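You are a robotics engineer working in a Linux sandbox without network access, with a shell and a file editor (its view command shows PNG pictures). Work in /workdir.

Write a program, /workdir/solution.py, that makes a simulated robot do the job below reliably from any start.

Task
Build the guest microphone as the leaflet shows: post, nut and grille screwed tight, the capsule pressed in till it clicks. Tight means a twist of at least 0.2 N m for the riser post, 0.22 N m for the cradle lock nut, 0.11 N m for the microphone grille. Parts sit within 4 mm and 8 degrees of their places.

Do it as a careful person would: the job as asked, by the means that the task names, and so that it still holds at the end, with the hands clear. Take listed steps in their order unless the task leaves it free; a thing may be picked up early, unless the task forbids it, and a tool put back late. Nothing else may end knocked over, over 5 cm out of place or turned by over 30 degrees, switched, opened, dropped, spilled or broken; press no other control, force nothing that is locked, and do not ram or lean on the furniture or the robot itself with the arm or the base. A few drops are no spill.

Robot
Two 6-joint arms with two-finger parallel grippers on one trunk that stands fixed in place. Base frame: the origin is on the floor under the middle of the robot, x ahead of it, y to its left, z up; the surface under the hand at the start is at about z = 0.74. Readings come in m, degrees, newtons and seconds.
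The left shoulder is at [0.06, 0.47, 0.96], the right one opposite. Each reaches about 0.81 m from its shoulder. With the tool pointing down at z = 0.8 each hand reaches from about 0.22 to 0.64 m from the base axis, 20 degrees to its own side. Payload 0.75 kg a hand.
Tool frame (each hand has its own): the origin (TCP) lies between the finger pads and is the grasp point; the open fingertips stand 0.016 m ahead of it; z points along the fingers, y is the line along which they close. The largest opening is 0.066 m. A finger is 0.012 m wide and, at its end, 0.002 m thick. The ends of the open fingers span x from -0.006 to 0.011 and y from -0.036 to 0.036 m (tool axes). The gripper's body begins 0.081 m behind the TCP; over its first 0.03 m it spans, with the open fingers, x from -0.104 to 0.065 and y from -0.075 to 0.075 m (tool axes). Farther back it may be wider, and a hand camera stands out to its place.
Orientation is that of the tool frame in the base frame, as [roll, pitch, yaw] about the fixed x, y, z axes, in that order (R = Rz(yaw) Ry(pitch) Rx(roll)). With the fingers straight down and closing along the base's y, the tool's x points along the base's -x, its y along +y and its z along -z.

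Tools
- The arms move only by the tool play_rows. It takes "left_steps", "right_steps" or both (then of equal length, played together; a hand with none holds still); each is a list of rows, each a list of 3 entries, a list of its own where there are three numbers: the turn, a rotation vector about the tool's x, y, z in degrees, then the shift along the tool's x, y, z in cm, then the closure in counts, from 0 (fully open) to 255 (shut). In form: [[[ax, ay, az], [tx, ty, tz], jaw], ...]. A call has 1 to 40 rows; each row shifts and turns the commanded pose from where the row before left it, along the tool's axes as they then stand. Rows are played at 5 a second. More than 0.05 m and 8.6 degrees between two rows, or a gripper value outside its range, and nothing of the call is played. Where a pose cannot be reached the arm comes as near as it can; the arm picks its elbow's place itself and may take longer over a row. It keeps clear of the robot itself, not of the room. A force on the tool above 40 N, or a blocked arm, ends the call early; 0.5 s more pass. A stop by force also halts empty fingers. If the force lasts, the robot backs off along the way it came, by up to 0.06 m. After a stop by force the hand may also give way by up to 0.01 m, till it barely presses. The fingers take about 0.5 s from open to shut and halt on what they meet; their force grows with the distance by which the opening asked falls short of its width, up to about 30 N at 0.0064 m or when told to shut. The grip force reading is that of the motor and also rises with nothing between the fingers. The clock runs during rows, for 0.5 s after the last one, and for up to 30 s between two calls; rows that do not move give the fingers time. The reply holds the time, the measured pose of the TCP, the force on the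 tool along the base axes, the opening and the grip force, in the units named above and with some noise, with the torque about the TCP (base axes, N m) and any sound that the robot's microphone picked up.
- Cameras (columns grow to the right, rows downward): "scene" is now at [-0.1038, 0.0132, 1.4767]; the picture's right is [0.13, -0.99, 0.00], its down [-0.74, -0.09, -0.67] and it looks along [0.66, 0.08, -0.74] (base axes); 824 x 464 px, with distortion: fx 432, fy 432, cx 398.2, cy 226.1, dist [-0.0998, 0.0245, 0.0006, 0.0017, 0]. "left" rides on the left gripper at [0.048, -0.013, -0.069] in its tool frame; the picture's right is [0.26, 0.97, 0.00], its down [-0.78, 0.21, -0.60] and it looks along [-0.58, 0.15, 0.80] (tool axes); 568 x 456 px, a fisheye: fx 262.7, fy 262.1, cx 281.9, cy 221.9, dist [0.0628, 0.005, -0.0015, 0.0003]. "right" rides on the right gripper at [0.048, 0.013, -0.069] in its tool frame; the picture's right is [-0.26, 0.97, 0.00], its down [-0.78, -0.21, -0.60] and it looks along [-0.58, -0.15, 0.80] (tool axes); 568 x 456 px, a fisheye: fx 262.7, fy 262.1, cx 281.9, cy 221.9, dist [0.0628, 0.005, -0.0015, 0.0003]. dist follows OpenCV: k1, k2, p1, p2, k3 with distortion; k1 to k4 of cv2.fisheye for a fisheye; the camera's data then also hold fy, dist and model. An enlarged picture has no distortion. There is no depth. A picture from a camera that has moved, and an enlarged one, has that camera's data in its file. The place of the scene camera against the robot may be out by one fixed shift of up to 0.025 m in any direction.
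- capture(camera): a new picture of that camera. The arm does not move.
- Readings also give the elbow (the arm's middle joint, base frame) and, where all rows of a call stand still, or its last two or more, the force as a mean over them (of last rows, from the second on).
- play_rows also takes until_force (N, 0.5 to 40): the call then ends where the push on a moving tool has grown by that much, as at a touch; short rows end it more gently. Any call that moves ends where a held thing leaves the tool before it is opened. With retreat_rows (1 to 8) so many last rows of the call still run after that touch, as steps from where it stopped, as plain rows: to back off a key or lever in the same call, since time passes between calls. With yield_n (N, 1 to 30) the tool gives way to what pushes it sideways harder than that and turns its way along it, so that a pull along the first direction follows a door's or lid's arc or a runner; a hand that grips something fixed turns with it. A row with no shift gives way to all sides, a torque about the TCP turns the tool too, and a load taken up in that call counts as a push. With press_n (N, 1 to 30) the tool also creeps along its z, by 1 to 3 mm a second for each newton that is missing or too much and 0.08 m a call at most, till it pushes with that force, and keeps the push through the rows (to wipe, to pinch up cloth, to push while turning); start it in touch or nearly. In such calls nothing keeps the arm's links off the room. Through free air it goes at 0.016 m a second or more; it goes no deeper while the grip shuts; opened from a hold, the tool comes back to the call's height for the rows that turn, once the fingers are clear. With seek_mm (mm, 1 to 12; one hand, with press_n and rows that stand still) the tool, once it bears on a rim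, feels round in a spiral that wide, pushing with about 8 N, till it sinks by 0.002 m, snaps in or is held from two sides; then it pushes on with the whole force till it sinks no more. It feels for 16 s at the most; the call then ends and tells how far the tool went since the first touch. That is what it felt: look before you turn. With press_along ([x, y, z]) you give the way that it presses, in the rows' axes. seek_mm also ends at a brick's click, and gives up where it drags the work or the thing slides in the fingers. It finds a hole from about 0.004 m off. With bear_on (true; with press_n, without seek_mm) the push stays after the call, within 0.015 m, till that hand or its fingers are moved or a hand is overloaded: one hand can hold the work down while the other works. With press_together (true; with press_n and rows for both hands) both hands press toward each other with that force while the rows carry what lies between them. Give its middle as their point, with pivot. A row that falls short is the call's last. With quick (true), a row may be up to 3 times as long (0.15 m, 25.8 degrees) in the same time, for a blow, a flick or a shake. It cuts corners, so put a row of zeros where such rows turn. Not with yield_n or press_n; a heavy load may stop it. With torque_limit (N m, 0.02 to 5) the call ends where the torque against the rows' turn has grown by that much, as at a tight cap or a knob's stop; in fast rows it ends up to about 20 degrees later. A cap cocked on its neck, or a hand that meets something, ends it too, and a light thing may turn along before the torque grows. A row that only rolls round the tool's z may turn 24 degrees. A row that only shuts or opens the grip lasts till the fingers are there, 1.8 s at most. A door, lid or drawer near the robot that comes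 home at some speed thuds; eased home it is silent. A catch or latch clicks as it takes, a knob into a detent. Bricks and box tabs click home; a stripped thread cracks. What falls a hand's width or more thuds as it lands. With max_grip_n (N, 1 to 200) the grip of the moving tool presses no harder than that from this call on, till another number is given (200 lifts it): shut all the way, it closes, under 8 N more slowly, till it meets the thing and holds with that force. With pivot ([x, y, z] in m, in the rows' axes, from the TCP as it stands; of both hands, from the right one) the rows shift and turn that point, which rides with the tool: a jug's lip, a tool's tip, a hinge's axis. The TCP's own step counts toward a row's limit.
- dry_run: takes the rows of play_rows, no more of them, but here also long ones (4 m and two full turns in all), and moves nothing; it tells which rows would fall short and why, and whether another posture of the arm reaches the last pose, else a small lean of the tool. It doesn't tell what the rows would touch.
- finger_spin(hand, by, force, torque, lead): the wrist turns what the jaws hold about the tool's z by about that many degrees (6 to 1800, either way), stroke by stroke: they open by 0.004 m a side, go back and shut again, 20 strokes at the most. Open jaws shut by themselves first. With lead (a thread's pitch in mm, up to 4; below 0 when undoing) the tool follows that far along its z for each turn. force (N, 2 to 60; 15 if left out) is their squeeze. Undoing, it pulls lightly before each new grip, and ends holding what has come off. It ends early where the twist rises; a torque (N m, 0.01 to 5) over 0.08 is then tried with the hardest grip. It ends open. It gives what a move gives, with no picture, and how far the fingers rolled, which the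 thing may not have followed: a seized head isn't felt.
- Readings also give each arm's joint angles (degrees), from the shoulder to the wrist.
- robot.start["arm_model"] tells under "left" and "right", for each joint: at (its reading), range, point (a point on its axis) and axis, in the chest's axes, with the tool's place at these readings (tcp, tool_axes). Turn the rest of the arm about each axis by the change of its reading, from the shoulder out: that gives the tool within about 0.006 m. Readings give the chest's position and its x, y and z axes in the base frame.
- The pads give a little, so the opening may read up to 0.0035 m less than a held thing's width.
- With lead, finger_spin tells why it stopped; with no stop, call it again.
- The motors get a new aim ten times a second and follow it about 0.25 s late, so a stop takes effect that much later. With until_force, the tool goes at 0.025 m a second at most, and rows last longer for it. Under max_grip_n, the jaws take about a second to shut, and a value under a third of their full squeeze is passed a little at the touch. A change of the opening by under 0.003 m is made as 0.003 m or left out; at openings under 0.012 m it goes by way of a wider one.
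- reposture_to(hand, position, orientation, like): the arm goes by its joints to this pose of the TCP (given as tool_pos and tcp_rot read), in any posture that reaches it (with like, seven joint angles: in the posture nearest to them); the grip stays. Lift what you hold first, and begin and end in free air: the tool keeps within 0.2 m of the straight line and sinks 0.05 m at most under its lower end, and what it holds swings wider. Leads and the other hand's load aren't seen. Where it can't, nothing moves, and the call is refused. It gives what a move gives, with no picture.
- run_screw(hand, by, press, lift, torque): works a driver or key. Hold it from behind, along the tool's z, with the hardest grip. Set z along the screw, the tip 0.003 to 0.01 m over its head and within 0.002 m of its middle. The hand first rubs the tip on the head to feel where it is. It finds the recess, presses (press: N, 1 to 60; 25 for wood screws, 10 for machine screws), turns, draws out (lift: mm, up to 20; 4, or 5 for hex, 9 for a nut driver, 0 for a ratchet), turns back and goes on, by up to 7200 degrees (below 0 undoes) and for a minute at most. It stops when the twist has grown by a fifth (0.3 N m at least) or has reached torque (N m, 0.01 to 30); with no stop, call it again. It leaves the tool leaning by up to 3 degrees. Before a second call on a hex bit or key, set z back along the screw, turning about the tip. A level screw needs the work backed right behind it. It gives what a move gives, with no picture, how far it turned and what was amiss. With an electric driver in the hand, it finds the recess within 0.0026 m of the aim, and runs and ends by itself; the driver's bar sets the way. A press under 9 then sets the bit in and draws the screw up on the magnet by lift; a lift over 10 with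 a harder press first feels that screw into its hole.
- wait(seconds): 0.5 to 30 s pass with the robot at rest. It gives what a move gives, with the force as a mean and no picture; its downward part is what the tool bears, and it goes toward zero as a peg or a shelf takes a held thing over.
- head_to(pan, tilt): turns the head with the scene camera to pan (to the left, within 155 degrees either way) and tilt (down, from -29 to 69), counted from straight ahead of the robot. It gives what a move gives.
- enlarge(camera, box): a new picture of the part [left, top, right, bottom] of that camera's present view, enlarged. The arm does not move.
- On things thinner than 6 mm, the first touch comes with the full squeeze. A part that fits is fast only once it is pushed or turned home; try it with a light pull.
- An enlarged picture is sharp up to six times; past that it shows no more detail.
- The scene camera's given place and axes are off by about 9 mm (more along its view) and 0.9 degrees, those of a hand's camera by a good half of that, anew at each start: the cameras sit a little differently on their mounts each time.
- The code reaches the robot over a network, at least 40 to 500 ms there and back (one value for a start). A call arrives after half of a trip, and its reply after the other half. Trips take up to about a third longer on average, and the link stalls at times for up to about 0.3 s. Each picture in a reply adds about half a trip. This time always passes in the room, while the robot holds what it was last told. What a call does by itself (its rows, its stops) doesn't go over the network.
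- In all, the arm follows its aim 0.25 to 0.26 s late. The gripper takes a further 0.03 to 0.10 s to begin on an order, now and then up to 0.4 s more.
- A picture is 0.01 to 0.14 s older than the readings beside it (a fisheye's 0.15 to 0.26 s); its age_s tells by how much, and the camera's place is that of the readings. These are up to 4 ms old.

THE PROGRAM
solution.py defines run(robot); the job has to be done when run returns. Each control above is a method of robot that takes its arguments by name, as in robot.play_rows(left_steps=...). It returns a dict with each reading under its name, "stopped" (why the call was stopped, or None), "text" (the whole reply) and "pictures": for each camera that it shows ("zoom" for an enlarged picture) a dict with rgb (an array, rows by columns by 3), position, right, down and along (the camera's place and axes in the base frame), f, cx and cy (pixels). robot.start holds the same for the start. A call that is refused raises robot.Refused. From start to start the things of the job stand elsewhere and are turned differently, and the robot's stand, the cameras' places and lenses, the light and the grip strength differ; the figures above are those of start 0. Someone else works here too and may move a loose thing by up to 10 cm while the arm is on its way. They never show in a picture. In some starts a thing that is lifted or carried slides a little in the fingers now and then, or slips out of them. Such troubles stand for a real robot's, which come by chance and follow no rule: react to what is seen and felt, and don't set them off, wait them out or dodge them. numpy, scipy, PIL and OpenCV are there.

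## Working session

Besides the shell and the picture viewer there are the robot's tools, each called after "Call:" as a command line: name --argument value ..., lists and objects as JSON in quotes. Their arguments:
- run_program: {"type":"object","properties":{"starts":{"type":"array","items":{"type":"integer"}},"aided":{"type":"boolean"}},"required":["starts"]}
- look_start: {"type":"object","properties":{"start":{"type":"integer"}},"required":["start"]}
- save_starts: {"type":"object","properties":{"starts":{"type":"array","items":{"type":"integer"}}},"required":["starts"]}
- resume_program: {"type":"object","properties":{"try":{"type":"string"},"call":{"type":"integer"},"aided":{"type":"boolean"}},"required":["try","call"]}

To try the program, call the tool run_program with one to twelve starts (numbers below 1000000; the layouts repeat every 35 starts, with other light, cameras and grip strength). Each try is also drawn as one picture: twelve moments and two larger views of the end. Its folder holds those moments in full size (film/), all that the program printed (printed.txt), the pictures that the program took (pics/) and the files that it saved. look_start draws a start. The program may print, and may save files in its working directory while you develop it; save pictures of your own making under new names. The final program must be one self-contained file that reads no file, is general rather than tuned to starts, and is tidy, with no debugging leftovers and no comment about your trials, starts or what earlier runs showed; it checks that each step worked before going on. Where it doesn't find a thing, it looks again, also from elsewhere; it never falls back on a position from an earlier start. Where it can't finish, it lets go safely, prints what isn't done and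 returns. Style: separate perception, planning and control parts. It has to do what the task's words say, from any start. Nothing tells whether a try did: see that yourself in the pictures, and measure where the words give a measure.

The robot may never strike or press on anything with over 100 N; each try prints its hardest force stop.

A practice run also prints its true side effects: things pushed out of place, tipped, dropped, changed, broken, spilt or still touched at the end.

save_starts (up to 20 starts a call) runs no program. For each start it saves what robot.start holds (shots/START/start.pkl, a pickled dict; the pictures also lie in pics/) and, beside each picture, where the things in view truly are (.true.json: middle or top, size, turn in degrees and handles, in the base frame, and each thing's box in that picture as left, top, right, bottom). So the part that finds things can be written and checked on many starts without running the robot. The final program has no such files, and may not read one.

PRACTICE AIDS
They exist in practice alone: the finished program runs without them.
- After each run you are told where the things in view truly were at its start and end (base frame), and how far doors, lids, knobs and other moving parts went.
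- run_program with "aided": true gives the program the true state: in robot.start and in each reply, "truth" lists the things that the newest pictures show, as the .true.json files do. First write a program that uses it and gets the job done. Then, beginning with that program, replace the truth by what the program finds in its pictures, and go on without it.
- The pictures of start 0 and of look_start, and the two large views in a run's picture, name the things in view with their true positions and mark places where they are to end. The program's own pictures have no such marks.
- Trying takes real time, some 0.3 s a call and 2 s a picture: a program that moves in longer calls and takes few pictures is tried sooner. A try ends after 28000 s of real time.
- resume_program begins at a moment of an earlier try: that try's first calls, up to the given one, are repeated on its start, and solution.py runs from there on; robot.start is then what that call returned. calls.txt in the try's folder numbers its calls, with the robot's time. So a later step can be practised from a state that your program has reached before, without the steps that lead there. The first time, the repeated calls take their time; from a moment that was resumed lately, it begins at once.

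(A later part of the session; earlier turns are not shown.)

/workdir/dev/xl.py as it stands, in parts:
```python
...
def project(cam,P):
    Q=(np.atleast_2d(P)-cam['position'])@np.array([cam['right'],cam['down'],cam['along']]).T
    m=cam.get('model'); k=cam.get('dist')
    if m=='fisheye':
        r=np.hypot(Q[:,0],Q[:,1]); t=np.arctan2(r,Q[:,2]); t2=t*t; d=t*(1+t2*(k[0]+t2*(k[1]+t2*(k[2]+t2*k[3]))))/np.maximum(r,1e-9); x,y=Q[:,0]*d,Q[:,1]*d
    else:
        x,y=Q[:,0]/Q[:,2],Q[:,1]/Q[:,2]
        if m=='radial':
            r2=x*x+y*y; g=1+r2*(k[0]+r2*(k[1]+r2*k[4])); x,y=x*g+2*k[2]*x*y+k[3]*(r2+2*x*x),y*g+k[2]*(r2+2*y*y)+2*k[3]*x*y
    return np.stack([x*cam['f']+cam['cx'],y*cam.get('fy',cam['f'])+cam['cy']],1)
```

View /workdir/dev/v/a.png

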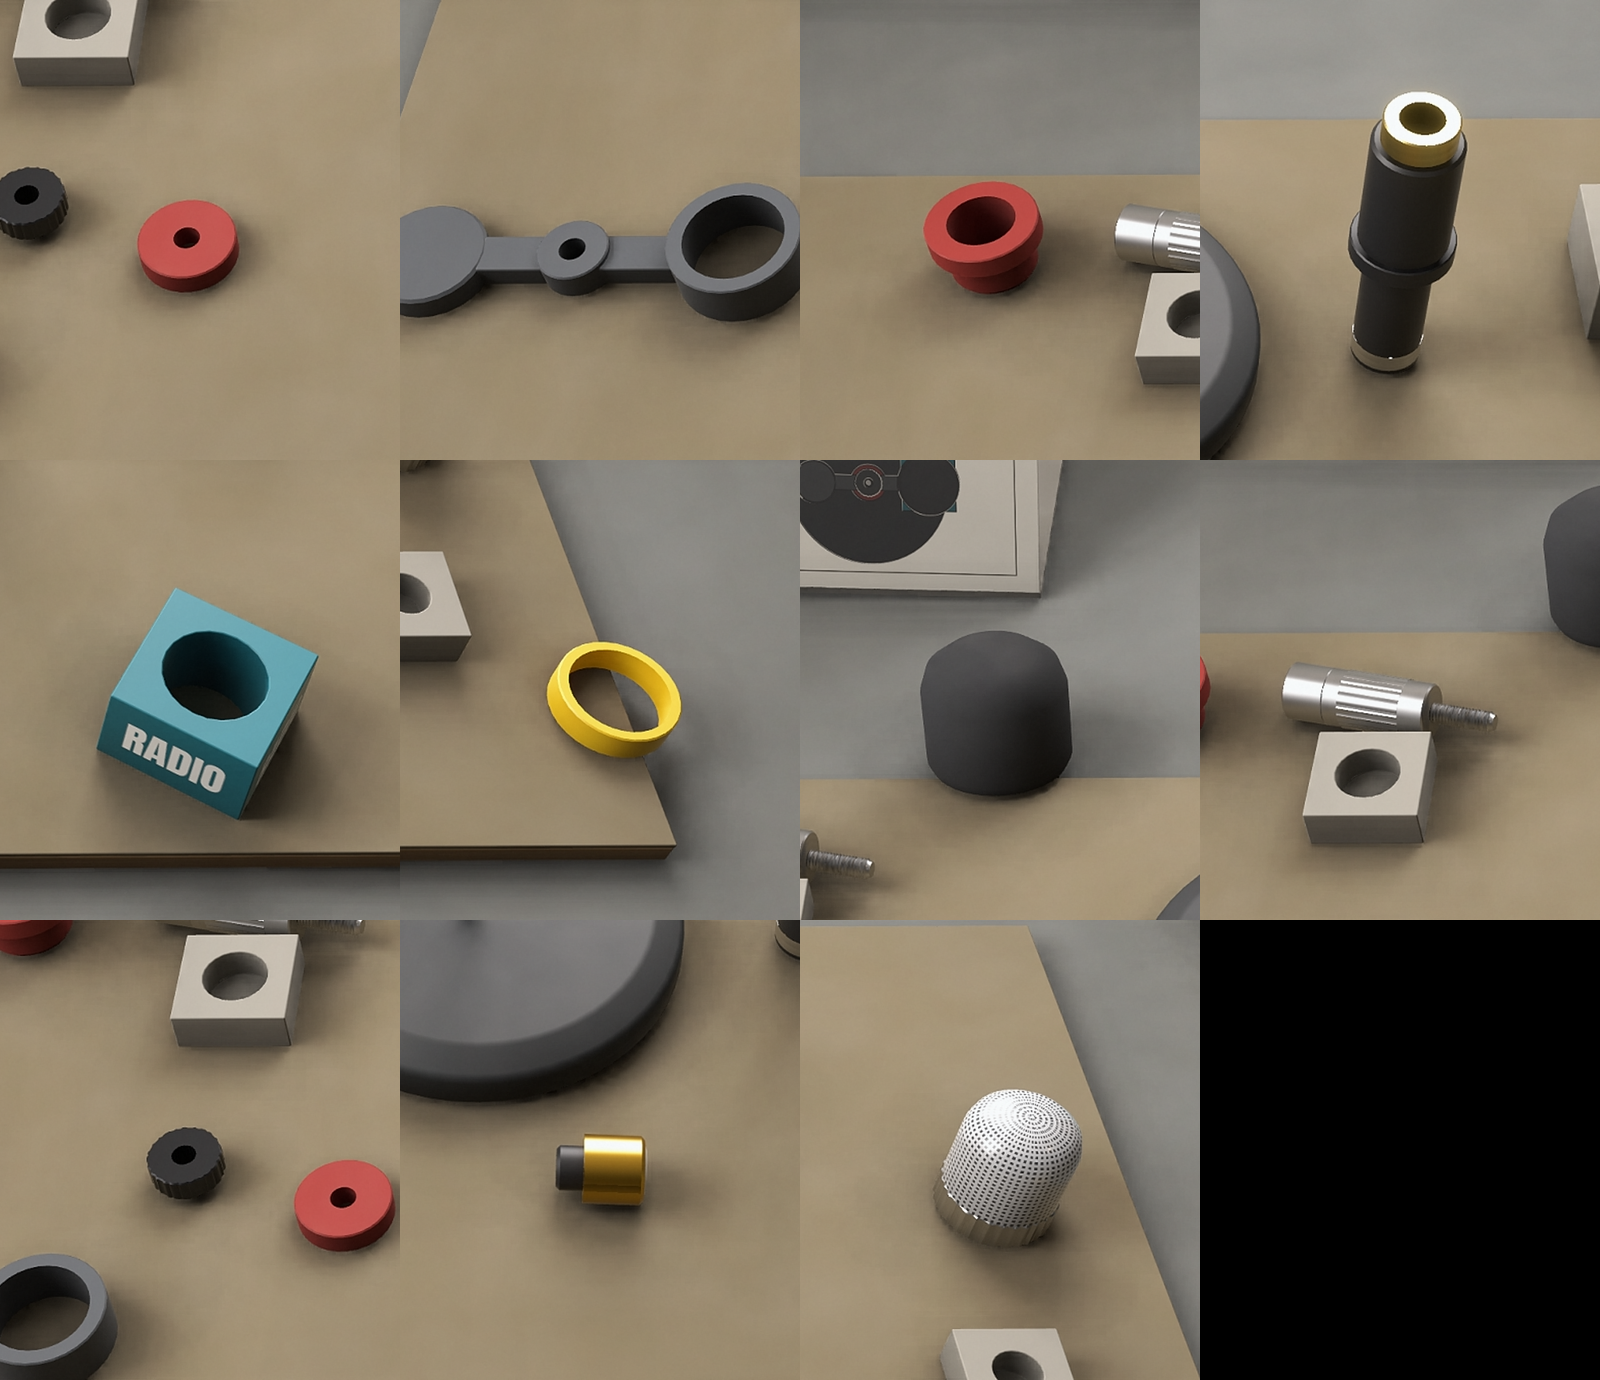

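View /workdir/dev/v/b.png

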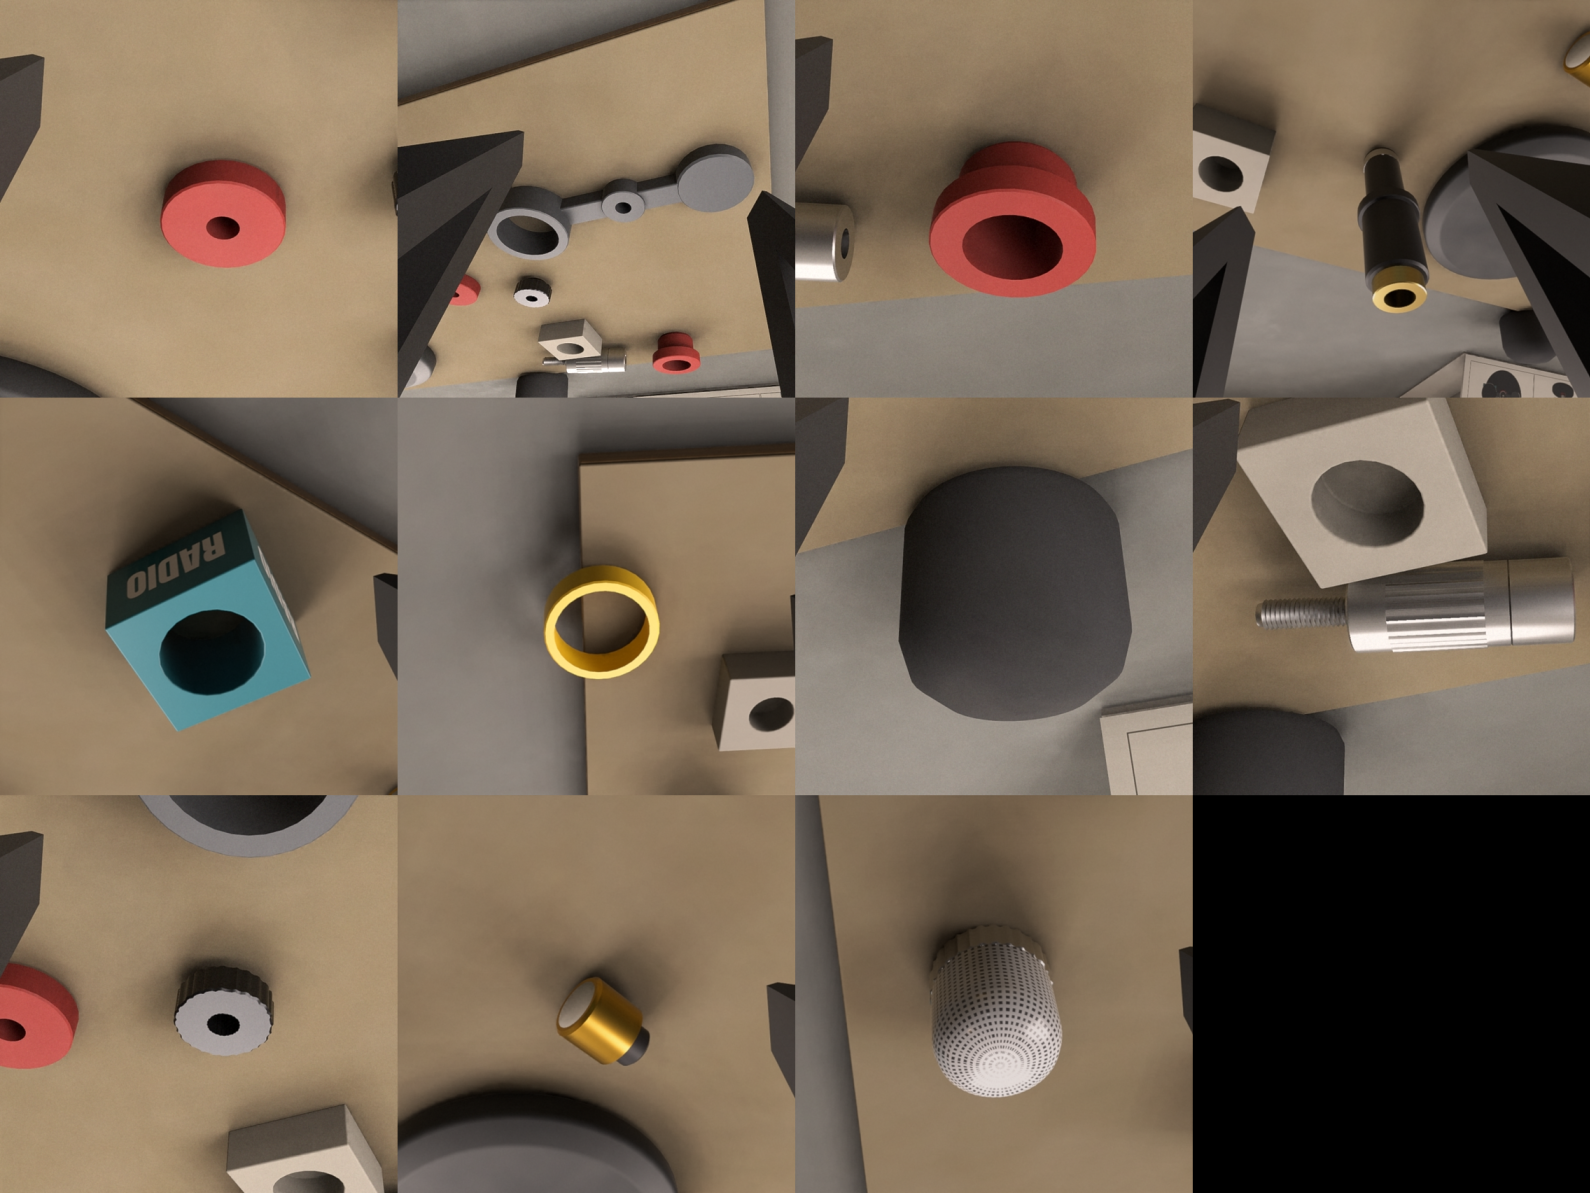

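View /workdir/dev/v/c.png

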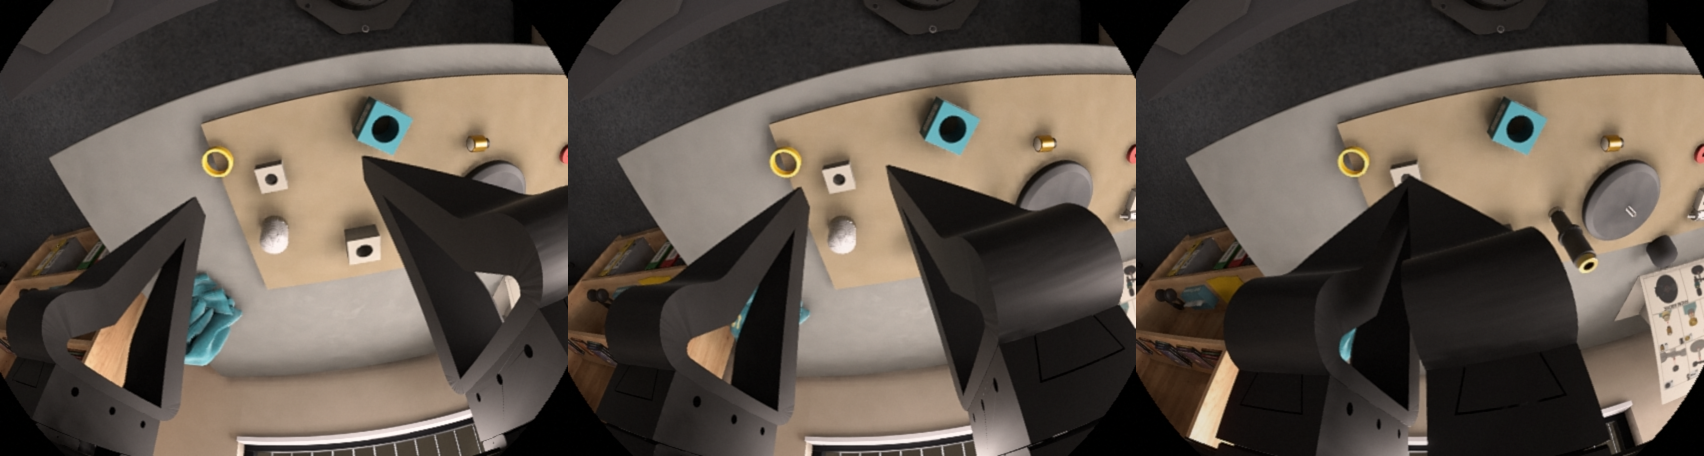

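```bash
mkdir -p /workdir/dev/src && cd /workdir/dev/src && cat > a_head.py <<'EOF'
"""Builds the guest microphone with two arms and three cameras.

The file has five parts: geometry, the models of the parts and of the robot,
perception, planning and control. The job itself comes last.

Lengths are in metres and angles in degrees, save the drawings of the parts,
which are in millimetres. The frame of all world poses is the base frame as
pinned to the parts board, whose top is the plane z = BOARD_Z.
"""
import itertools

import cv2
import numpy as np
from scipy.spatial import ConvexHull
from scipy.spatial.transform import Rotation

cv2.setNumThreads(1)

EOF
cat > b_geometry.py <<'EOF'

# =============================================================================
# Geometry
# =============================================================================

MM = 0.001
UP = np.array([0.0, 0.0, 1.0])


def unit(v):
    return v / (np.linalg.norm(v, axis=-1, keepdims=True) + 1e-12)


def rot_z(angle):
    c, s = np.cos(np.radians(angle)), np.sin(np.radians(angle))
    return np.array([[c, -s, 0], [s, c, 0], [0, 0, 1.0]])


def rot_y(angle):
    c, s = np.cos(np.radians(angle)), np.sin(np.radians(angle))
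    return np.array([[c, 0, s], [0, 1.0, 0], [-s, 0, c]])


def rot_vec(degrees):
    return cv2.Rodrigues(np.radians(np.asarray(degrees, float)))[0]


def vec_of(rotation):
    return Rotation.from_matrix(rotation).as_rotvec(degrees=True)


def rot_between(a, b):
    """The smallest rotation that takes the direction a to the direction b."""
    return rot_vec(unit(np.cross(a, b)) * angle_between(a, b))


def angle_between(a, b):
    return np.degrees(np.arctan2(np.linalg.norm(np.cross(a, b)), np.dot(a, b)))


def azimuth(v):
    return np.degrees(np.arctan2(v[1], v[0]))


def wrap(angle, period=360.0):
    return (angle + period / 2) % period - period / 2


def make_pose(place=(0, 0, 0), rotation=None):
    pose = np.eye(4)
    pose[:3, 3] = place
    if rotation is not None:
        pose[:3, :3] = rotation
    return pose


def inverse(pose):
    return make_pose(-pose[:3, :3].T @ pose[:3, 3], pose[:3, :3].T)


def apply(pose, points):
    return np.asarray(points) @ pose[:3, :3].T + pose[:3, 3]


def shifted(pose, by):
    return make_pose(pose[:3, 3] + by, pose[:3, :3])


def turned(pose, rotation, about):
    return make_pose(about + rotation @ (pose[:3, 3] - about), rotation @ pose[:3, :3])


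def nudged(pose, twist):
    """The pose moved by a twist: a shift, then a turn about its origin, in world axes."""
    return make_pose(pose[:3, 3] + twist[:3], rot_vec(twist[3:]) @ pose[:3, :3])


def twist_between(a, b):
    return np.r_[b[:3, 3] - a[:3, 3], vec_of(b[:3, :3] @ a[:3, :3].T)]


def spread(shift, turn):
    """Standard deviations of a twist from those of its shift (mm) and turn (degrees)."""
    return np.r_[np.ones(3) * shift * MM, np.ones(3) * turn]


class Lathe:
    """A solid of revolution about a line parallel to z.

    The profile runs over the underside outward, up the flank and over the top
    inward, in rows of (radius, height, crease). A crease counts as an edge even
    where it is no silhouette.
    """

    def __init__(self, profile, at=(0, 0)):
        profile = np.array(profile, float)
        self.r, self.z, self.crease = profile[:, 0] * MM, profile[:, 1] * MM, profile[:, 2]
        self.origin = np.array([at[0], at[1], 0]) * MM
        self.dr, self.dz = np.diff(self.r), np.diff(self.z)
        self.length = np.hypot(self.dr, self.dz)
        self.nr, self.nz = self.dz / self.length, -self.dr / self.length

    def corners(self, count=12):
        phi = np.arange(count) * 2 * np.pi / count
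        ring = np.c_[np.cos(phi), np.sin(phi), 0 * phi]
        return (self.r[:, None, None] * ring + self.z[:, None, None] * UP).reshape(-1, 3) + self.origin

    def outline(self, eye, step):
        """Points, tangents, weights and small offsets into the open of the edges seen from eye."""
        eye = eye - self.origin
        away, facing = np.hypot(eye[0], eye[1]) + 1e-9, np.arctan2(eye[1], eye[0])
        level = self.nr * self.r[:-1] - self.nz * (eye[2] - self.z[:-1])

        counts = np.where(self.r[1:-1] > 0, np.ceil(2 * np.pi * self.r[1:-1] / step).clip(16, 200), 0).astype(int)
        k = np.repeat(np.arange(1, len(self.r) - 1), counts)
        phi = 2 * np.pi * fractions(counts)
        front = [self.nr[j] * away * np.cos(phi) > level[j] for j in (k - 1, k)]
        convex = self.dr[k - 1] * self.dz[k] >= self.dz[k - 1] * self.dr[k]
        weight = np.where(front[0] & front[1], self.crease[k], (front[0] != front[1]) & convex)
        rim = np.c_[self.r[k], self.z[k], phi, np.sign(self.nr[k - 1] + self.nr[k]), weight, 0 * k + 1, 0 * k, 0 * k]

        cosine = level / (self.nr * away + 1e-12)
        counts = np.where((abs(cosine) < 1) & (self.nr > 0), np.round(self.length / step + 0.3), 0).astype(int)
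        k, along = np.repeat(np.arange(len(counts)), counts), fractions(counts)
        flanks = [np.c_[self.r[k] + along * self.dr[k], self.z[k] + along * self.dz[k], side * np.arccos(cosine[k]),
                        0 * k + 1, 0 * k + 1, 0 * k, -self.nz[k], self.nr[k]] for side in (1, -1)]

        r, z, phi, out, weight, t_round, t_out, t_up = np.vstack([rim[rim[:, 4] > 0]] + flanks).T[:, :, None]
        radial = np.c_[np.cos(phi + facing), np.sin(phi + facing), 0 * phi]
        tangent = t_round * radial[:, [1, 0, 2]] * [-1, 1, 0] + t_out * radial + t_up * UP
        return self.origin + r * radial + z * UP, tangent, weight[:, 0], 0.25 * MM * out * radial

    def depth(self, eye, rays):
        """For each ray the share of its length at which it first meets the solid."""
        eye = eye - self.origin
        x, y, z = rays.T[:, :, None]
        flat = abs(self.dz) < 1e-7
        with np.errstate(all="ignore"):
            t = (self.z[:-1][flat] - eye[2]) / z
            r = np.hypot(eye[0] + t * x, eye[1] + t * y)
            hits = [np.where((r - self.r[:-1][flat]) * (r - self.r[1:][flat]) <= 0, t, np.inf)]
            slope, low, high = (self.dr[~flat] / self.dz[~flat]), self.z[:-1][~flat], self.z[1:][~flat]
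            r = self.r[:-1][~flat] + slope * (eye[2] - low)
            a = x * x + y * y - (slope * z) ** 2
            b = eye[0] * x + eye[1] * y - r * slope * z
            root = np.sqrt(b * b - a * (eye[0] ** 2 + eye[1] ** 2 - r * r))
            for t in ((-b - root) / a, (-b + root) / a):
                hits.append(np.where((eye[2] + t * z - low) * (eye[2] + t * z - high) <= 0, t, np.inf))
        hits = np.hstack(hits)
        return np.where(hits > 0, hits, np.inf).min(axis=1)


class Hull:
    """A convex solid given by its corners; its edges count with the given weight."""

    def __init__(self, corners, weight=1.0):
        self.points, self.weight = np.array(corners, float) * MM, weight
        hull = ConvexHull(self.points)
        self.planes = np.unique(hull.equations.round(7), axis=0)
        edges = [(*np.delete(face, j), i, other) for i, face in enumerate(hull.simplices)
                 for j, other in enumerate(hull.neighbors[i])
                 if other > i and hull.equations[i, :3] @ hull.equations[other, :3] < 0.99]
        edges = np.array(edges)
        self.ends, self.sides = self.points[edges[:, :2]], hull.equations[edges[:, 2:]]

    def corners(self):
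        return self.points

    def outline(self, eye, step):
        ends = self.ends[(self.sides @ np.r_[eye, 1] > 0).any(axis=1) & (self.weight > 0)]
        span = ends[:, 1] - ends[:, 0]
        counts = np.ceil(np.linalg.norm(span, axis=1) / step).clip(1, 200).astype(int)
        k = np.repeat(np.arange(len(counts)), counts)
        points = ends[k, 0] + fractions(counts)[:, None] * span[k]
        return points, unit(span[k]), np.full(len(k), self.weight), 0 * points

    def depth(self, eye, rays):
        rate = rays @ self.planes[:, :3].T
        with np.errstate(all="ignore"):
            t = -(self.planes @ np.r_[eye, 1] + 0.1 * MM) / rate
        enter = np.where(rate < 0, t, 0).max(axis=1).clip(0)
        return np.where(enter < np.where(rate >= 0, t, np.inf).min(axis=1), enter, np.inf)


def fractions(counts):
    """For each count n the middles of n equal pieces of 0..1, all in one array."""
    first = np.repeat(np.cumsum(counts) - counts, counts)
    return (np.arange(counts.sum()) - first + 0.5) / np.repeat(counts, counts)


def block(x, y, z, weight=1.0):
    return Hull(list(itertools.product(x, y, z)), weight)


class Shape:
    """The solids of one rigid thing."""

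    def __init__(self, *solids):
        self.solids = solids
        self.corners = np.vstack([solid.corners() for solid in solids])
        self.low, self.high = self.corners.min(axis=0), self.corners.max(axis=0)
        self.middle = (self.low + self.high) / 2
        self.radius = np.linalg.norm(self.corners - self.middle, axis=1).max()

    def depth(self, eye, rays):
        offset = self.middle - eye
        near = (unit(rays) @ offset) ** 2 > offset @ offset - (1.05 * self.radius) ** 2
        depth = np.full(len(rays), np.inf)
        if near.any():
            depth[near] = np.min([solid.depth(eye, rays[near]) for solid in self.solids], axis=0)
        return depth


class Body:
    """A shape at a pose in the world. A camera's mount is a body without a shape."""

    def __init__(self, name, shape, pose):
        self.name, self.shape, self.pose = name, shape, pose

    @property
    def place(self):
        return self.pose[:3, 3]

    @property
    def axis(self):
        return self.pose[:3, 2]

    @property
    def middle(self):
        return apply(self.pose, self.shape.middle)

    def depth(self, eye, rays):
        return self.shape.depth(apply(inverse(self.pose), eye), rays @ self.pose[:3, :3])

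EOF
cat > d_vision.py <<'EOF'

# =============================================================================
# Perception: pictures, and fitting shapes to their edges
# =============================================================================

def camera_pose(picture):
    axes = np.array([picture["right"], picture["down"], picture["along"]]).T
    return make_pose(picture["position"], Rotation.from_matrix(axes).as_matrix())


class View:
    """One picture with its lens. Pictures from one stand of a camera share a mount."""

    def __init__(self, picture, mount):
        self.mount, self.rgb = mount, picture["rgb"]
        self.model, self.dist = picture.get("model"), picture.get("dist")
        self.focal = np.array([picture["f"], picture.get("fy", picture["f"])])
        self.centre = np.array([picture["cx"], picture["cy"]]) - 0.5
        self.size = np.array(self.rgb.shape[1::-1])
        self.tone = cv2.GaussianBlur(np.log(self.rgb.astype(np.float32) + 25), (0, 0), 0.7)
        self.grain = max(0.004, float(np.median(np.linalg.norm(np.diff(self.tone[::4], axis=1), axis=2))))
        self.edge_maps = {}

    def project(self, points):
        x, y, z = np.moveaxis(apply(inverse(self.mount.pose), points), -1, 0)
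        k = self.dist
        if self.model == "fisheye":
            off = np.hypot(x, y) + 1e-12
            t = np.arctan2(off, z)
            scale = t * np.polyval([k[3], k[2], k[1], k[0], 1], t * t) / off
            x, y = x * scale, y * scale
        else:
            x, y = x / np.maximum(z, 1e-4), y / np.maximum(z, 1e-4)
            if self.model == "radial":
                rr = np.minimum(x * x + y * y, 4.0)
                gain = np.polyval([k[4], k[1], k[0], 1], rr)
                x, y = (x * gain + 2 * k[2] * x * y + k[3] * (rr + 2 * x * x),
                        y * gain + 2 * k[3] * x * y + k[2] * (rr + 2 * y * y))
        return np.stack([x, y], axis=-1) * self.focal + self.centre

    def rays(self, pixels):
        """Unit directions in the world through the given pixels."""
        flat = ((np.reshape(pixels, (-1, 2)) - self.centre) / self.focal).astype(float)
        if self.model == "fisheye":
            seen = np.linalg.norm(flat, axis=1)
            t = seen.copy()
            for _ in range(8):
                t = seen / np.polyval([*self.dist[::-1], 1], t * t)
            local = np.c_[unit(flat) * np.sin(t)[:, None], np.cos(t)]
        else:
            if self.model == "radial":
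                flat = cv2.undistortPoints(flat[:, None], np.eye(3), np.asarray(self.dist, float))[:, 0]
            local = unit(np.c_[flat, np.ones(len(flat))])
        return local @ self.mount.pose[:3, :3].T

    def on_plane(self, pixels, height):
        rays = self.rays(pixels)
        return self.mount.place + rays * ((height - self.mount.place[2]) / np.minimum(rays[:, 2], -1e-3))[:, None]

    def shows(self, pixels, margin=3):
        inside = ((pixels > margin) & (pixels < self.size - 1 - margin)).all(axis=-1)
        if self.model == "fisheye":
            inside &= np.linalg.norm(pixels - self.centre, axis=-1) < 1.08 * self.focal[0]
        return inside

    def pixel_size(self, points):
        return np.linalg.norm(points - self.mount.place, axis=-1) / self.focal[0]

    def sample(self, image, pixels):
        return cv2.remap(image, pixels.astype(np.float32), None, cv2.INTER_LINEAR, borderMode=cv2.BORDER_REPLICATE)

    def clarity(self, strength):
        return strength ** 2 / (strength ** 2 + (0.015 + 2 * self.grain) ** 2)

    def edge_map(self, cell):
        """For eight directions, how clearly an edge across it runs through each cell of pixels."""
        if cell not in self.edge_maps:
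            gx, gy = (cv2.Sobel(self.tone, cv2.CV_32F, *d, scale=0.125) for d in ((1, 0), (0, 1)))
            xx, xy, yy = (cv2.transform(a * b, np.ones((1, 3))) for a, b in ((gx, gx), (gx, gy), (gy, gy)))
            along, across = cv2.GaussianBlur(xx - yy, (0, 0), 1), cv2.GaussianBlur(2 * xy, (0, 0), 1)
            strength = np.hypot(along, across) + 1e-9
            clear, maps = self.clarity(np.sqrt(strength) * 0.7), []
            for angle in np.arange(8) * np.pi / 4:
                match = (float(np.cos(angle)) * along + float(np.sin(angle)) * across) / strength
                wide = cv2.dilate(clear * np.maximum(match, 0) ** 2, np.ones((cell | 1, cell | 1)))
                maps.append(np.pad(cv2.GaussianBlur(wide[::cell, ::cell], (0, 0), 0.7), 1))
            self.edge_maps[cell] = np.array(maps)
        return self.edge_maps[cell]


class Outline:
    """The edge points of some bodies that a view should show."""

    def __init__(self, view, bodies, blockers, spacing):
        self.view, self.bodies = view, bodies
        eye, pieces = view.mount.place, []
        for index, body in enumerate(bodies):
            local_eye = apply(inverse(body.pose), eye)
            step = min(spacing * view.pixel_size(body.middle), body.shape.radius / 5)
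            for solid in body.shape.solids:
                points, tangents, weights, offsets = solid.outline(local_eye, step)
                turn = body.pose[:3, :3].T
                pieces.append(np.c_[apply(body.pose, points), tangents @ turn, offsets @ turn, weights,
                                    np.full(len(points), index)])
        rows = np.vstack(pieces)
        self.whole = rows[:, 9].sum()
        rows = rows[view.shows(view.project(rows[:, :3]))]
        for body in dict.fromkeys([*bodies, *blockers]):
            rays = rows[:, :3] + rows[:, 6:9] - eye
            rows = rows[body.depth(eye, rays) > 1 - 0.8 * MM / np.linalg.norm(rays, axis=1)]
        self.points, self.weights, self.owner = rows[:, :3], rows[:, 9], rows[:, 10].astype(int)
        self.pixels = view.project(self.points)
        self.by_shift = np.stack([(view.project(self.points + 1e-5 * e) - self.pixels) / 1e-5 for e in np.eye(3)], 2)
        self.along = unit(np.einsum("nij,nj->ni", self.by_shift, rows[:, 3:6]))
        self.across = self.along[:, ::-1] * [1, -1]

    def flow(self, body):
        """How the pixels move with a twist of one of the bodies or of the camera's mount."""
        if body is self.view.mount:
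            sign = -np.ones(len(self.points))
        else:
            sign = np.array([b is body for b in self.bodies], float)[self.owner]
        by_turn = np.radians(np.cross((self.points - body.place)[:, None], self.by_shift))
        return np.concatenate([self.by_shift, by_turn], axis=2) * sign[:, None, None]

    def edges(self, reach):
        """Offsets and clarity of the clearest picture edges across each point, within reach pixels."""
        steps = np.arange(-reach - 2, reach + 3.0)
        line = self.pixels[:, None] + steps[:, None] * self.across[:, None]
        tone = sum(self.view.sample(self.view.tone, line + k * self.along[:, None]) for k in (-1.5, 0, 1.5)) / 3
        slope = np.linalg.norm(tone[:, 2:] - tone[:, :-2], axis=2) / 2
        left, middle, right = slope[:, :-2], slope[:, 1:-1], slope[:, 2:]
        peaks = np.where((middle > left) & (middle >= right), middle, 0)
        offsets = steps[2:-2] + 0.5 * (left - right) / np.minimum(left - 2 * middle + right, -1e-6)
        best = np.argsort(-peaks, axis=1)[:, :3]
        peaks = np.take_along_axis(peaks, best, 1)
        return np.take_along_axis(offsets, best, 1), self.view.clarity(peaks) * np.sqrt(peaks / (peaks[:, :1] + 1e-9))

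    def slack(self):
        """How far in pixels a true edge may lie from the drawn one."""
        return np.hypot(0.6, 0.2 * MM / self.view.pixel_size(self.points))

    def support(self):
        """For each point, how well the picture bears it out (0 to 1)."""
        if len(self.points) == 0:
            return np.zeros(0)
        slack = 1.5 * self.slack()[:, None]
        offsets, clarity = self.edges(int(np.ceil(2 * slack.max())))
        return (clarity * np.exp(-0.5 * (offsets / slack) ** 2)).max(axis=1)

    def quality(self):
        return float(self.support() @ self.weights / (self.weights.sum() + 3))

    def scan(self, body, twists, cell):
        """How well the outline would lie on picture edges after each of many twists of the body."""
        maps = self.view.edge_map(cell)
        moved = (self.pixels[..., None] + self.flow(body) @ twists.T) / cell + 1.5
        column = moved[:, 0].clip(0, maps.shape[2] - 1).astype(int)
        row = moved[:, 1].clip(0, maps.shape[1] - 1).astype(int)
        way = np.round(np.arctan2(self.across[:, 1], self.across[:, 0]) / (np.pi / 8)).astype(int) % 8
        return self.weights @ maps[way[:, None], row, column] / (self.weights.sum() + 3)


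def fit(views, bodies, blockers, free, reach, spacing=5.0, priors=None):
    """Moves the free bodies and mounts till the outlines of the bodies lie on picture edges.

    free maps each to the spread of its pose about its prior, by default its present
    pose. reach is how far the outlines may be off at first. Returns the covariance
    of the free twists.
    """
    movers = list(free)
    priors = [(priors or {}).get(body, body.pose) for body in movers]
    stiffness = np.zeros((6 * len(movers),) * 2)
    for i, body in enumerate(movers):
        stiffness[6 * i:6 * i + 6, 6 * i:6 * i + 6] = information(free[body])
    normal, last = stiffness, False
    while not last:
        last = reach <= 0.6 * MM
        terms = []
        for view in views:
            outline = Outline(view, bodies, blockers, spacing)
            if len(outline.points):
                slack = outline.slack()
                width = np.maximum(slack, 0.5 * reach / view.pixel_size(outline.points)).clip(0, 25)
                offsets, clarity = outline.edges(int(np.ceil(2.2 * np.percentile(width, 90))))
                flow = np.hstack([np.einsum("ni,nij->nj", outline.across, outline.flow(body)) for body in movers])
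                terms.append((flow, offsets, clarity * outline.weights[:, None], slack, width))
        if not terms:
            break
        flow, offsets, clarity, slack, width = (np.concatenate(column) for column in zip(*terms))
        strayed = np.concatenate([twist_between(prior, body.pose) for prior, body in zip(priors, movers)])
        twist = np.zeros(len(strayed))
        for narrowing in (1, 0.85, 0.7, 0.55, 0.45):
            scale = np.maximum(slack, width * narrowing)[:, None]
            weights = clarity * np.exp(-0.5 * ((offsets - (flow @ twist)[:, None]) / scale) ** 2)
            pick = weights.argmax(axis=1)[:, None]
            weights = (np.take_along_axis(weights, pick, 1) / (2 * scale) ** 2)
            normal = stiffness + flow.T @ (flow * weights)
            twist = np.linalg.solve(normal, flow.T @ (np.take_along_axis(offsets, pick, 1) * weights)[:, 0]
                                    - stiffness @ strayed)
        for i, body in enumerate(movers):
            body.pose = nudged(body.pose, twist[6 * i:6 * i + 6])
        reach *= 0.45
    return np.linalg.inv(normal)


def information(deviation):
    """The inverse covariance of a twist, from six standard deviations or from a covariance."""
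    return np.diag(1 / np.maximum(deviation, 1e-6) ** 2) if np.ndim(deviation) == 1 else np.linalg.inv(deviation)


def twist_grid(*ranges):
    """All twists from (index, limit, step) ranges of their components."""
    axes = [np.arange(-int(limit / step), int(limit / step) + 1) * step for _, limit, step in ranges]
    twists = np.zeros((np.prod([len(axis) for axis in axes]), 6))
    twists[:, [index for index, _, _ in ranges]] = np.stack(np.meshgrid(*axes), axis=-1).reshape(-1, len(axes))
    return twists


def best_apart(scores, twists, apart, count):
    """The best few twists that differ from each other by at least the given twist."""
    scores, chosen = scores.copy(), []
    while len(chosen) < count and scores.max() > 0:
        chosen.append(scores.argmax())
        scores[(abs(twists - twists[chosen[-1]]) <= apart).all(axis=1)] = 0
    return chosen

EOF
cd /workdir/dev; cat > shapes0.py <<'EOF'
P0=dict(
 w_r=17,w_h=9,w_b=4.5,w_c=.6,
 bu_r=16.5,bu_h=17,bu_R=21.5,bu_H=25,bu_b=13,bu_c=.6,
 f_R=75,f_h=14,f_r=66,f_H=22,f_s=4,f_S=44,f_c=1,f_sc=.7,
 p_r=10.5,p_k=11,p_k0=20,p_k1=46,p_h=57,p_s=4,p_H=81,p_b=4.3,p_c=.6,
 n_R=12.8,n_r=8,n_h=3,n_H=13,n_b=4.2,
 c_hr=12,c_hh=10,c_hb=4.5,c_x=52,c_R=22.5,c_b=17.5,c_H=18,c_dx=52,c_dr=22,c_dh=10,c_w=7,c_bh=8,c_b0=0,c_c=.6,
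 b_t=12.5,b_th=50,b_R=18.5,b_Rh=55,b_r=15.5,b_h=108,b_n=12,b_H=118,b_b=7.3,b_c=.6,
 fl_w=25,fl_h=32,fl_b=16.5,
 r_R=20,r_b=16.5,r_h=11,r_c=.4,
 ca_r=7,ca_h=9,ca_R=11.5,ca_H=29,ca_c=1,
 g_R=20.8,g_h=11,g_r=20,g_h1=30,g_r2=17.5,g_h2=39,g_r3=10,g_h3=45,g_H=47,
 ws_R=29,ws_h1=34,ws_r2=25,ws_h2=44,ws_r3=14,ws_h3=50,ws_H=52,ws_c=.6,
 s1x=75,s1y=222,s1w=20,s1h=18,s1b=11.5,s2x=75,s2y=-230,s2w=23,s2h=30,s2b=13,s3x=-75,s3y=-350,s3w=17,s3h=16,s3b=7.5,
 bx=160,by=400,bh=10)
def make(M,p):
    class D: pass
    d=D(); d.__dict__.update(p)
    L,S,B=M.Lathe,M.Shape,M.block
    def tube(b,R,h,c,z0=0): return [(b,z0+h/2,0),(b,z0,1),(R-c,z0,0),(R,z0+c,0),(R,z0+h-c,0),(R-c,z0+h,0),(b,z0+h,1),(b,z0+h/2,0)]
    def sock(x,y,w,h,b): return [B((x-w,x+w),(y-w,y+w),(0,h)),L([(b+1,h,0),(b,h,1),(b,h-5,0)],(x,y))]
    c=d.bu_c; s={}
    s['washer']=S(L(tube(d.w_b,d.w_r,d.w_h,d.w_c)))
    s['bush']=S(L([(d.bu_b,12,0),(d.bu_b,0,1),(d.bu_r-c,0,0),(d.bu_r,c,0),(d.bu_r,d.bu_h,0),(d.bu_R-c,d.bu_h,0),(d.bu_R,d.bu_h+c,0),(d.bu_R,d.bu_H-c,0),(d.bu_R-c,d.bu_H,0),(d.bu_b,d.bu_H,1),(d.bu_b,12,0)]))
    s['foot']=S(L([(0,0,0),(d.f_R-d.f_c,0,0),(d.f_R,d.f_c,0),(d.f_R,d.f_h,0),(d.f_r,d.f_H,.5),(d.f_s,d.f_H,1),(d.f_s,d.f_S-d.f_sc,0),(d.f_s-d.f_sc,d.f_S,0),(0,d.f_S,0)]))
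    c=d.p_c
    s['post']=S(L([(0,10,0),(d.p_b,10,0),(d.p_b,0,1),(d.p_r-c,0,0),(d.p_r,c,0),(d.p_r,d.p_k0,0),(d.p_k,d.p_k0,0),(d.p_k,d.p_k1,0),(d.p_r,d.p_k1,0),(d.p_r,d.p_h-c,0),(d.p_r-c,d.p_h,0),(d.p_s,d.p_h,1),(d.p_s,d.p_H-.7,0),(d.p_s-.7,d.p_H,0),(0,d.p_H,0)]))
    s['nut']=S(L([(d.n_b,6,0),(d.n_b,0,1),(d.n_r,0,0),(d.n_r,d.n_h,0),(d.n_R,d.n_h,0),(d.n_R,d.n_H,1),(d.n_b,d.n_H,1),(d.n_b,6,0)]))
    c=d.c_c
    s['cradle']=S(L(tube(d.c_hb,d.c_hr,d.c_hh,c)),L(tube(d.c_b,d.c_R,d.c_H,c),(d.c_x,0)),L([(0,0,0),(d.c_dr-c,0,0),(d.c_dr,c,0),(d.c_dr,d.c_dh-c,0),(d.c_dr-c,d.c_dh,0),(0,d.c_dh,0)],(-d.c_dx,0)),B((8,d.c_x-19),(-d.c_w,d.c_w),(d.c_b0,d.c_bh)),B((-d.c_dx+15,-8),(-d.c_w,d.c_w),(d.c_b0,d.c_bh)))
    c=d.b_c
    s['barrel']=S(L([(0,0,0),(d.b_t-c,0,0),(d.b_t,c,0),(d.b_t,d.b_th,0),(d.b_R-c,d.b_th,0),(d.b_R,d.b_th+c,0),(d.b_R,d.b_Rh-c,0),(d.b_R-c,d.b_Rh,0),(d.b_r,d.b_Rh,0),(d.b_r,d.b_h-c,0),(d.b_r-c,d.b_h,0),(d.b_n,d.b_h,1),(d.b_n,d.b_H,1),(d.b_b,d.b_H,1),(d.b_b,d.b_H-10,0),(0,d.b_H-10,0)]))
    s['flag']=S(*sock(0,0,d.fl_w,d.fl_h,d.fl_b))
    s['ring']=S(L(tube(d.r_b,d.r_R,d.r_h,d.r_c)))
    s['capsule']=S(L([(0,0,0),(d.ca_r-.6,0,0),(d.ca_r,.6,0),(d.ca_r,d.ca_h,0),(d.ca_R,d.ca_h,1),(d.ca_R,d.ca_H-d.ca_c,0),(d.ca_R-d.ca_c,d.ca_H,0),(0,d.ca_H,0)]))
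    s['grille']=S(L([(0,0,0),(d.g_R,0,0),(d.g_R,d.g_h,0),(d.g_r,d.g_h,0),(d.g_r,d.g_h1,0),(d.g_r2,d.g_h2,0),(d.g_r3,d.g_h3,0),(0,d.g_H,0)]))
    s['windscreen']=S(L([(0,0,0),(d.ws_R-d.ws_c,0,0),(d.ws_R,d.ws_c,0),(d.ws_R,d.ws_h1,0),(d.ws_r2,d.ws_h2,0),(d.ws_r3,d.ws_h3,0),(0,d.ws_H,0)]))
    s['board']=S(B((-d.bx,d.bx),(-d.by,d.by),(-d.bh,0)))
    for i in '123': s['socket'+i]=S(*sock(*[p['s'+i+k] for k in 'xywhb']))
    return s
EOF
cat > dv.py <<'EOF'
import types,glob,os,pickle,numpy as np,cv2
D=os.path.dirname(os.path.abspath(__file__))
def source(): return ''.join(open(f).read() for f in sorted(glob.glob(D+'/src/*.py')))
def load():
    m=types.ModuleType('M')
    for f in sorted(glob.glob(D+'/src/*.py')): exec(compile(open(f).read(),f,'exec'),m.__dict__)
    return m
M=load()
SHORT={'red damping washer':'washer','grey shock cradle':'cradle','red cradle bush':'bush','microphone barrel':'barrel','teal station flag':'flag','yellow marker ring':'ring','foam windscreen':'windscreen','riser post':'post','cradle lock nut':'nut','microphone capsule':'capsule','microphone grille':'grille','beige parts board':'board','cast microphone foot':'foot'}
def draw(view,bodies,blockers=(),scale=1,spacing=5):
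    im=cv2.resize(view.rgb[:,:,::-1].copy(),None,fx=scale,fy=scale,interpolation=cv2.INTER_CUBIC)
    o=M.Outline(view,list(bodies),list(blockers),spacing); s=o.support()
    for p,q in zip(o.pixels,s):
        cv2.circle(im,tuple(int(round(v)) for v in ((p+.5)*scale-.5)*8),8,(0,int(255*q),int(255*(1-q))) if q>.3 else (255,0,255),-1,cv2.LINE_AA,3)
    return im
def grid(l,n,name=None,f=1):
    h=max(i.shape[0] for i in l); w=max(i.shape[1] for i in l)
    l=[np.pad(i,((0,h-i.shape[0]),(0,w-i.shape[1]),(0,0))) for i in l]
    l=l+[l[0]*0]*(-len(l)%n); g=np.vstack([np.hstack(l[i:i+n]) for i in range(0,len(l),n)])
    if f!=1: g=cv2.resize(g,None,fx=f,fy=f,interpolation=cv2.INTER_AREA)
    if name: cv2.imwrite(D+'/v/'+name+'.png',g)
    return g
EOF
cat > t1.py <<'EOF'
from dv import *
import shapes0,time,json
S=shapes0.make(M,shapes0.P0)
L=pickle.load(open('../runs/005_start1/log.pkl','rb'))
e=[e for e in L if e['tag']=='scene'][0]; pic=e['r']['pictures']['scene']
T={SHORT[t['name']]:t for t in e['r']['truth'] if t['name'] in SHORT}
B={}
for n,t in T.items():
    R=M.rot_z(t['yaw'])
    if t['tilt']>80: R=M.rot_z({'post':-102,'capsule':-93}[n])@M.rot_y(90)
    B[n]=M.Body(n,S[n],M.make_pose(np.array(t['centre'])-R@S[n].middle,R))
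B['board'].pose=M.make_pose(T['board']['centre'][:2]+[.75])
mount=M.Body('scene',None,M.camera_pose(pic)); v=M.View(pic,mount); p0=mount.pose
bodies=list(B.values())
t=time.time()
o=M.Outline(v,bodies,[],8); tw=M.twist_grid((0,.04,.004),(1,.04,.004),(2,.04,.008)); sc=o.scan(mount,tw,3); print(sc.max(),tw[sc.argmax()],time.time()-t,len(o.points))
mount.pose=M.nudged(mount.pose,tw[sc.argmax()])
C=M.fit([v],bodies,[],{mount:M.spread(30,3)},.01); print(M.twist_between(p0,mount.pose),np.sqrt(np.diag(C)),time.time()-t)
for i in '123': B['socket'+i]=M.Body('s',S['socket'+i],B['board'].pose)
im=draw(v,B.values(),scale=3); cv2.imwrite('v/a.png',im[400:1000,600:2000])
EOF
python3 t1.py
```

```text
Traceback (most recent call last):
  File "/workdir/dev/t1.py", line 12, in <module>
    B['board'].pose=M.make_pose(T['board']['centre'][:2]+[.75])
                                ~^^^^^^^^^
KeyError: 'board'
```

View /workdir/dev/v/a.png

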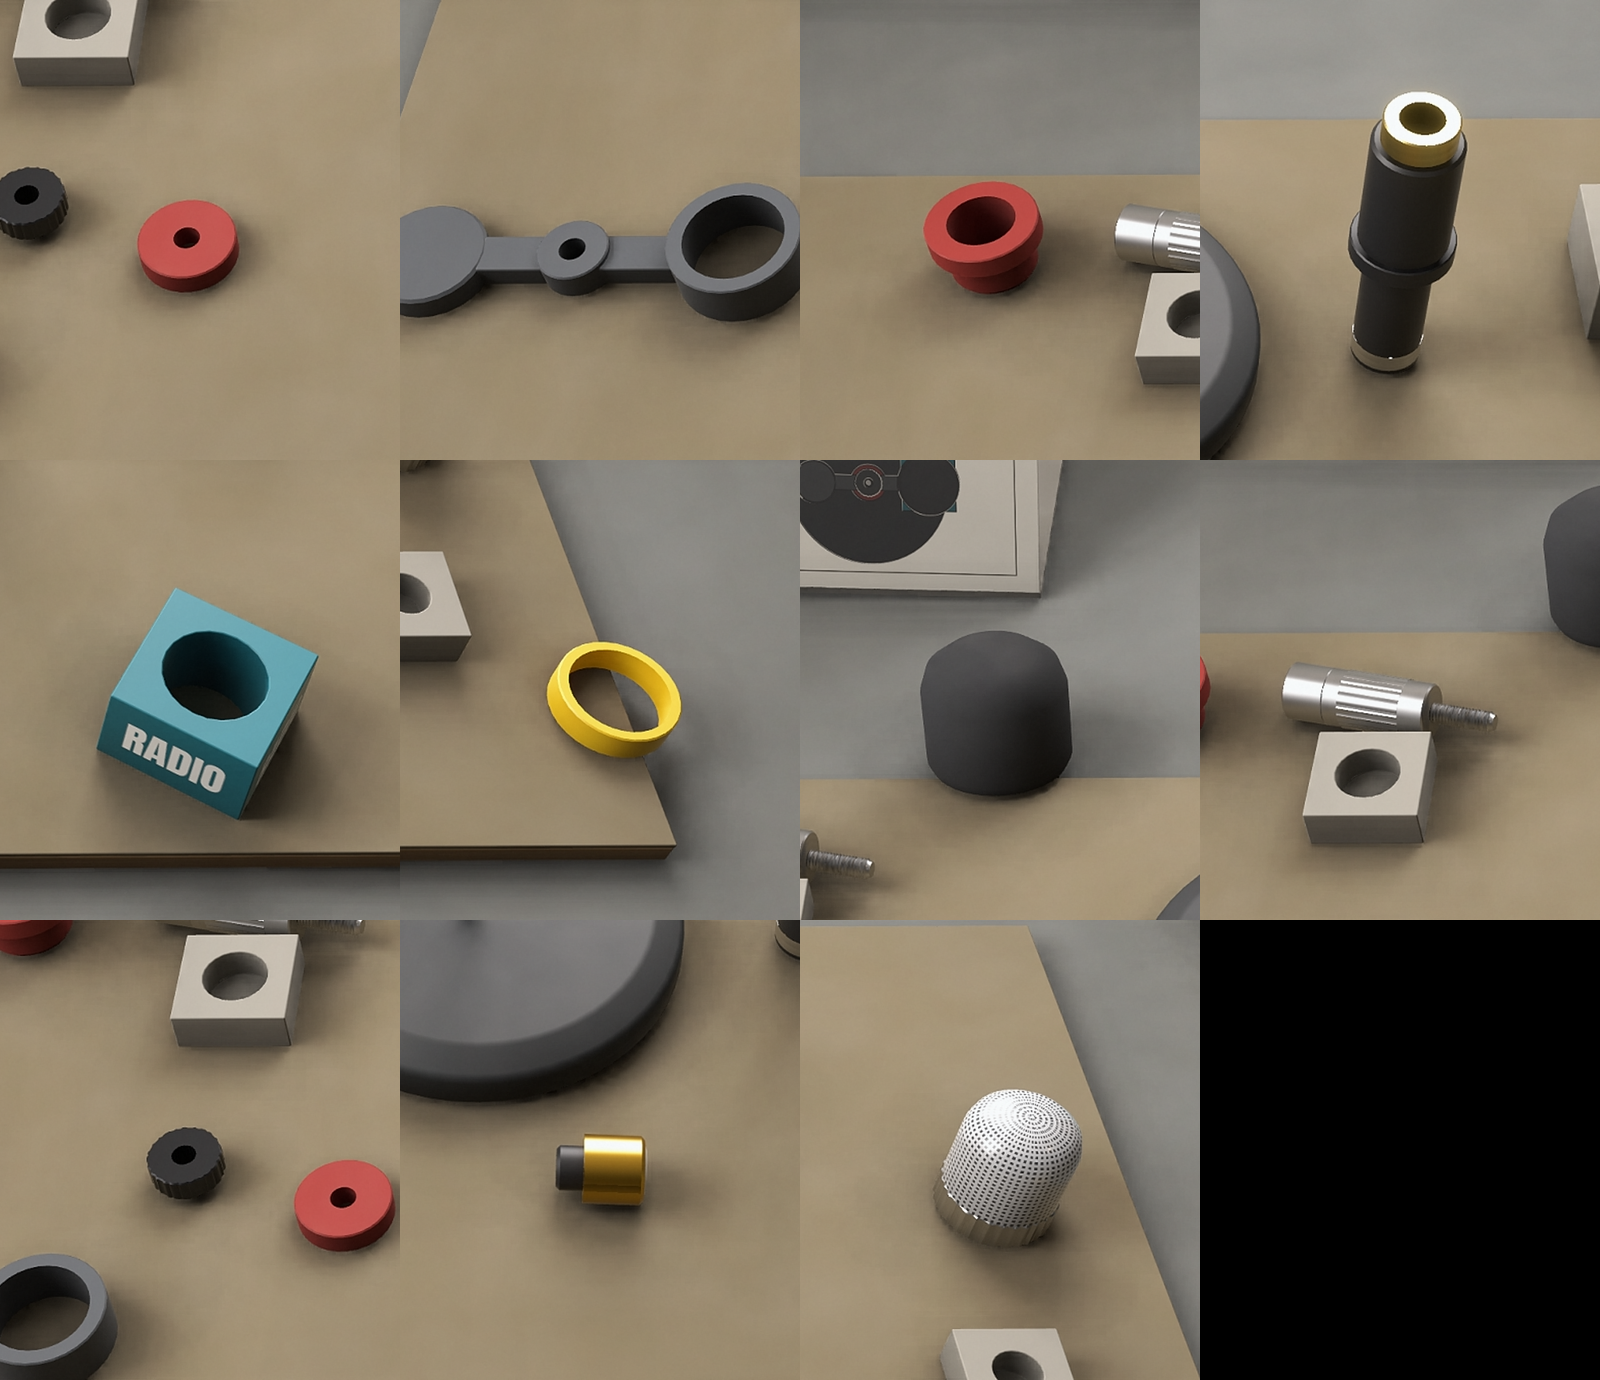

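```bash
cd /workdir/dev; cat >> dv.py <<'EOF'
def truth0(s):
    import json; T={}
    for c in ['left','right','scene']:
        for t in json.load(open(f'{D}/../shots/{s}/pics/000_{c}.true.json'))['things']:
            if t['name'] in SHORT: T[SHORT[t['name']]]=t
    return T
EOF
sed -i "s/^T={SHORT.*/T=truth0(1)/" t1.py; python3 t1.py
```

```text
0.6659880872725337 [ 0.012 -0.004 -0.008  0.     0.     0.   ] 0.22762632369995117 934
[ 0.01033468 -0.00298243 -0.01540186  0.22917586 -0.37388644 -0.21447509] [0.00153223 0.00182487 0.0014516  0.09311397 0.13317093 0.06765097] 0.2723855972290039
```

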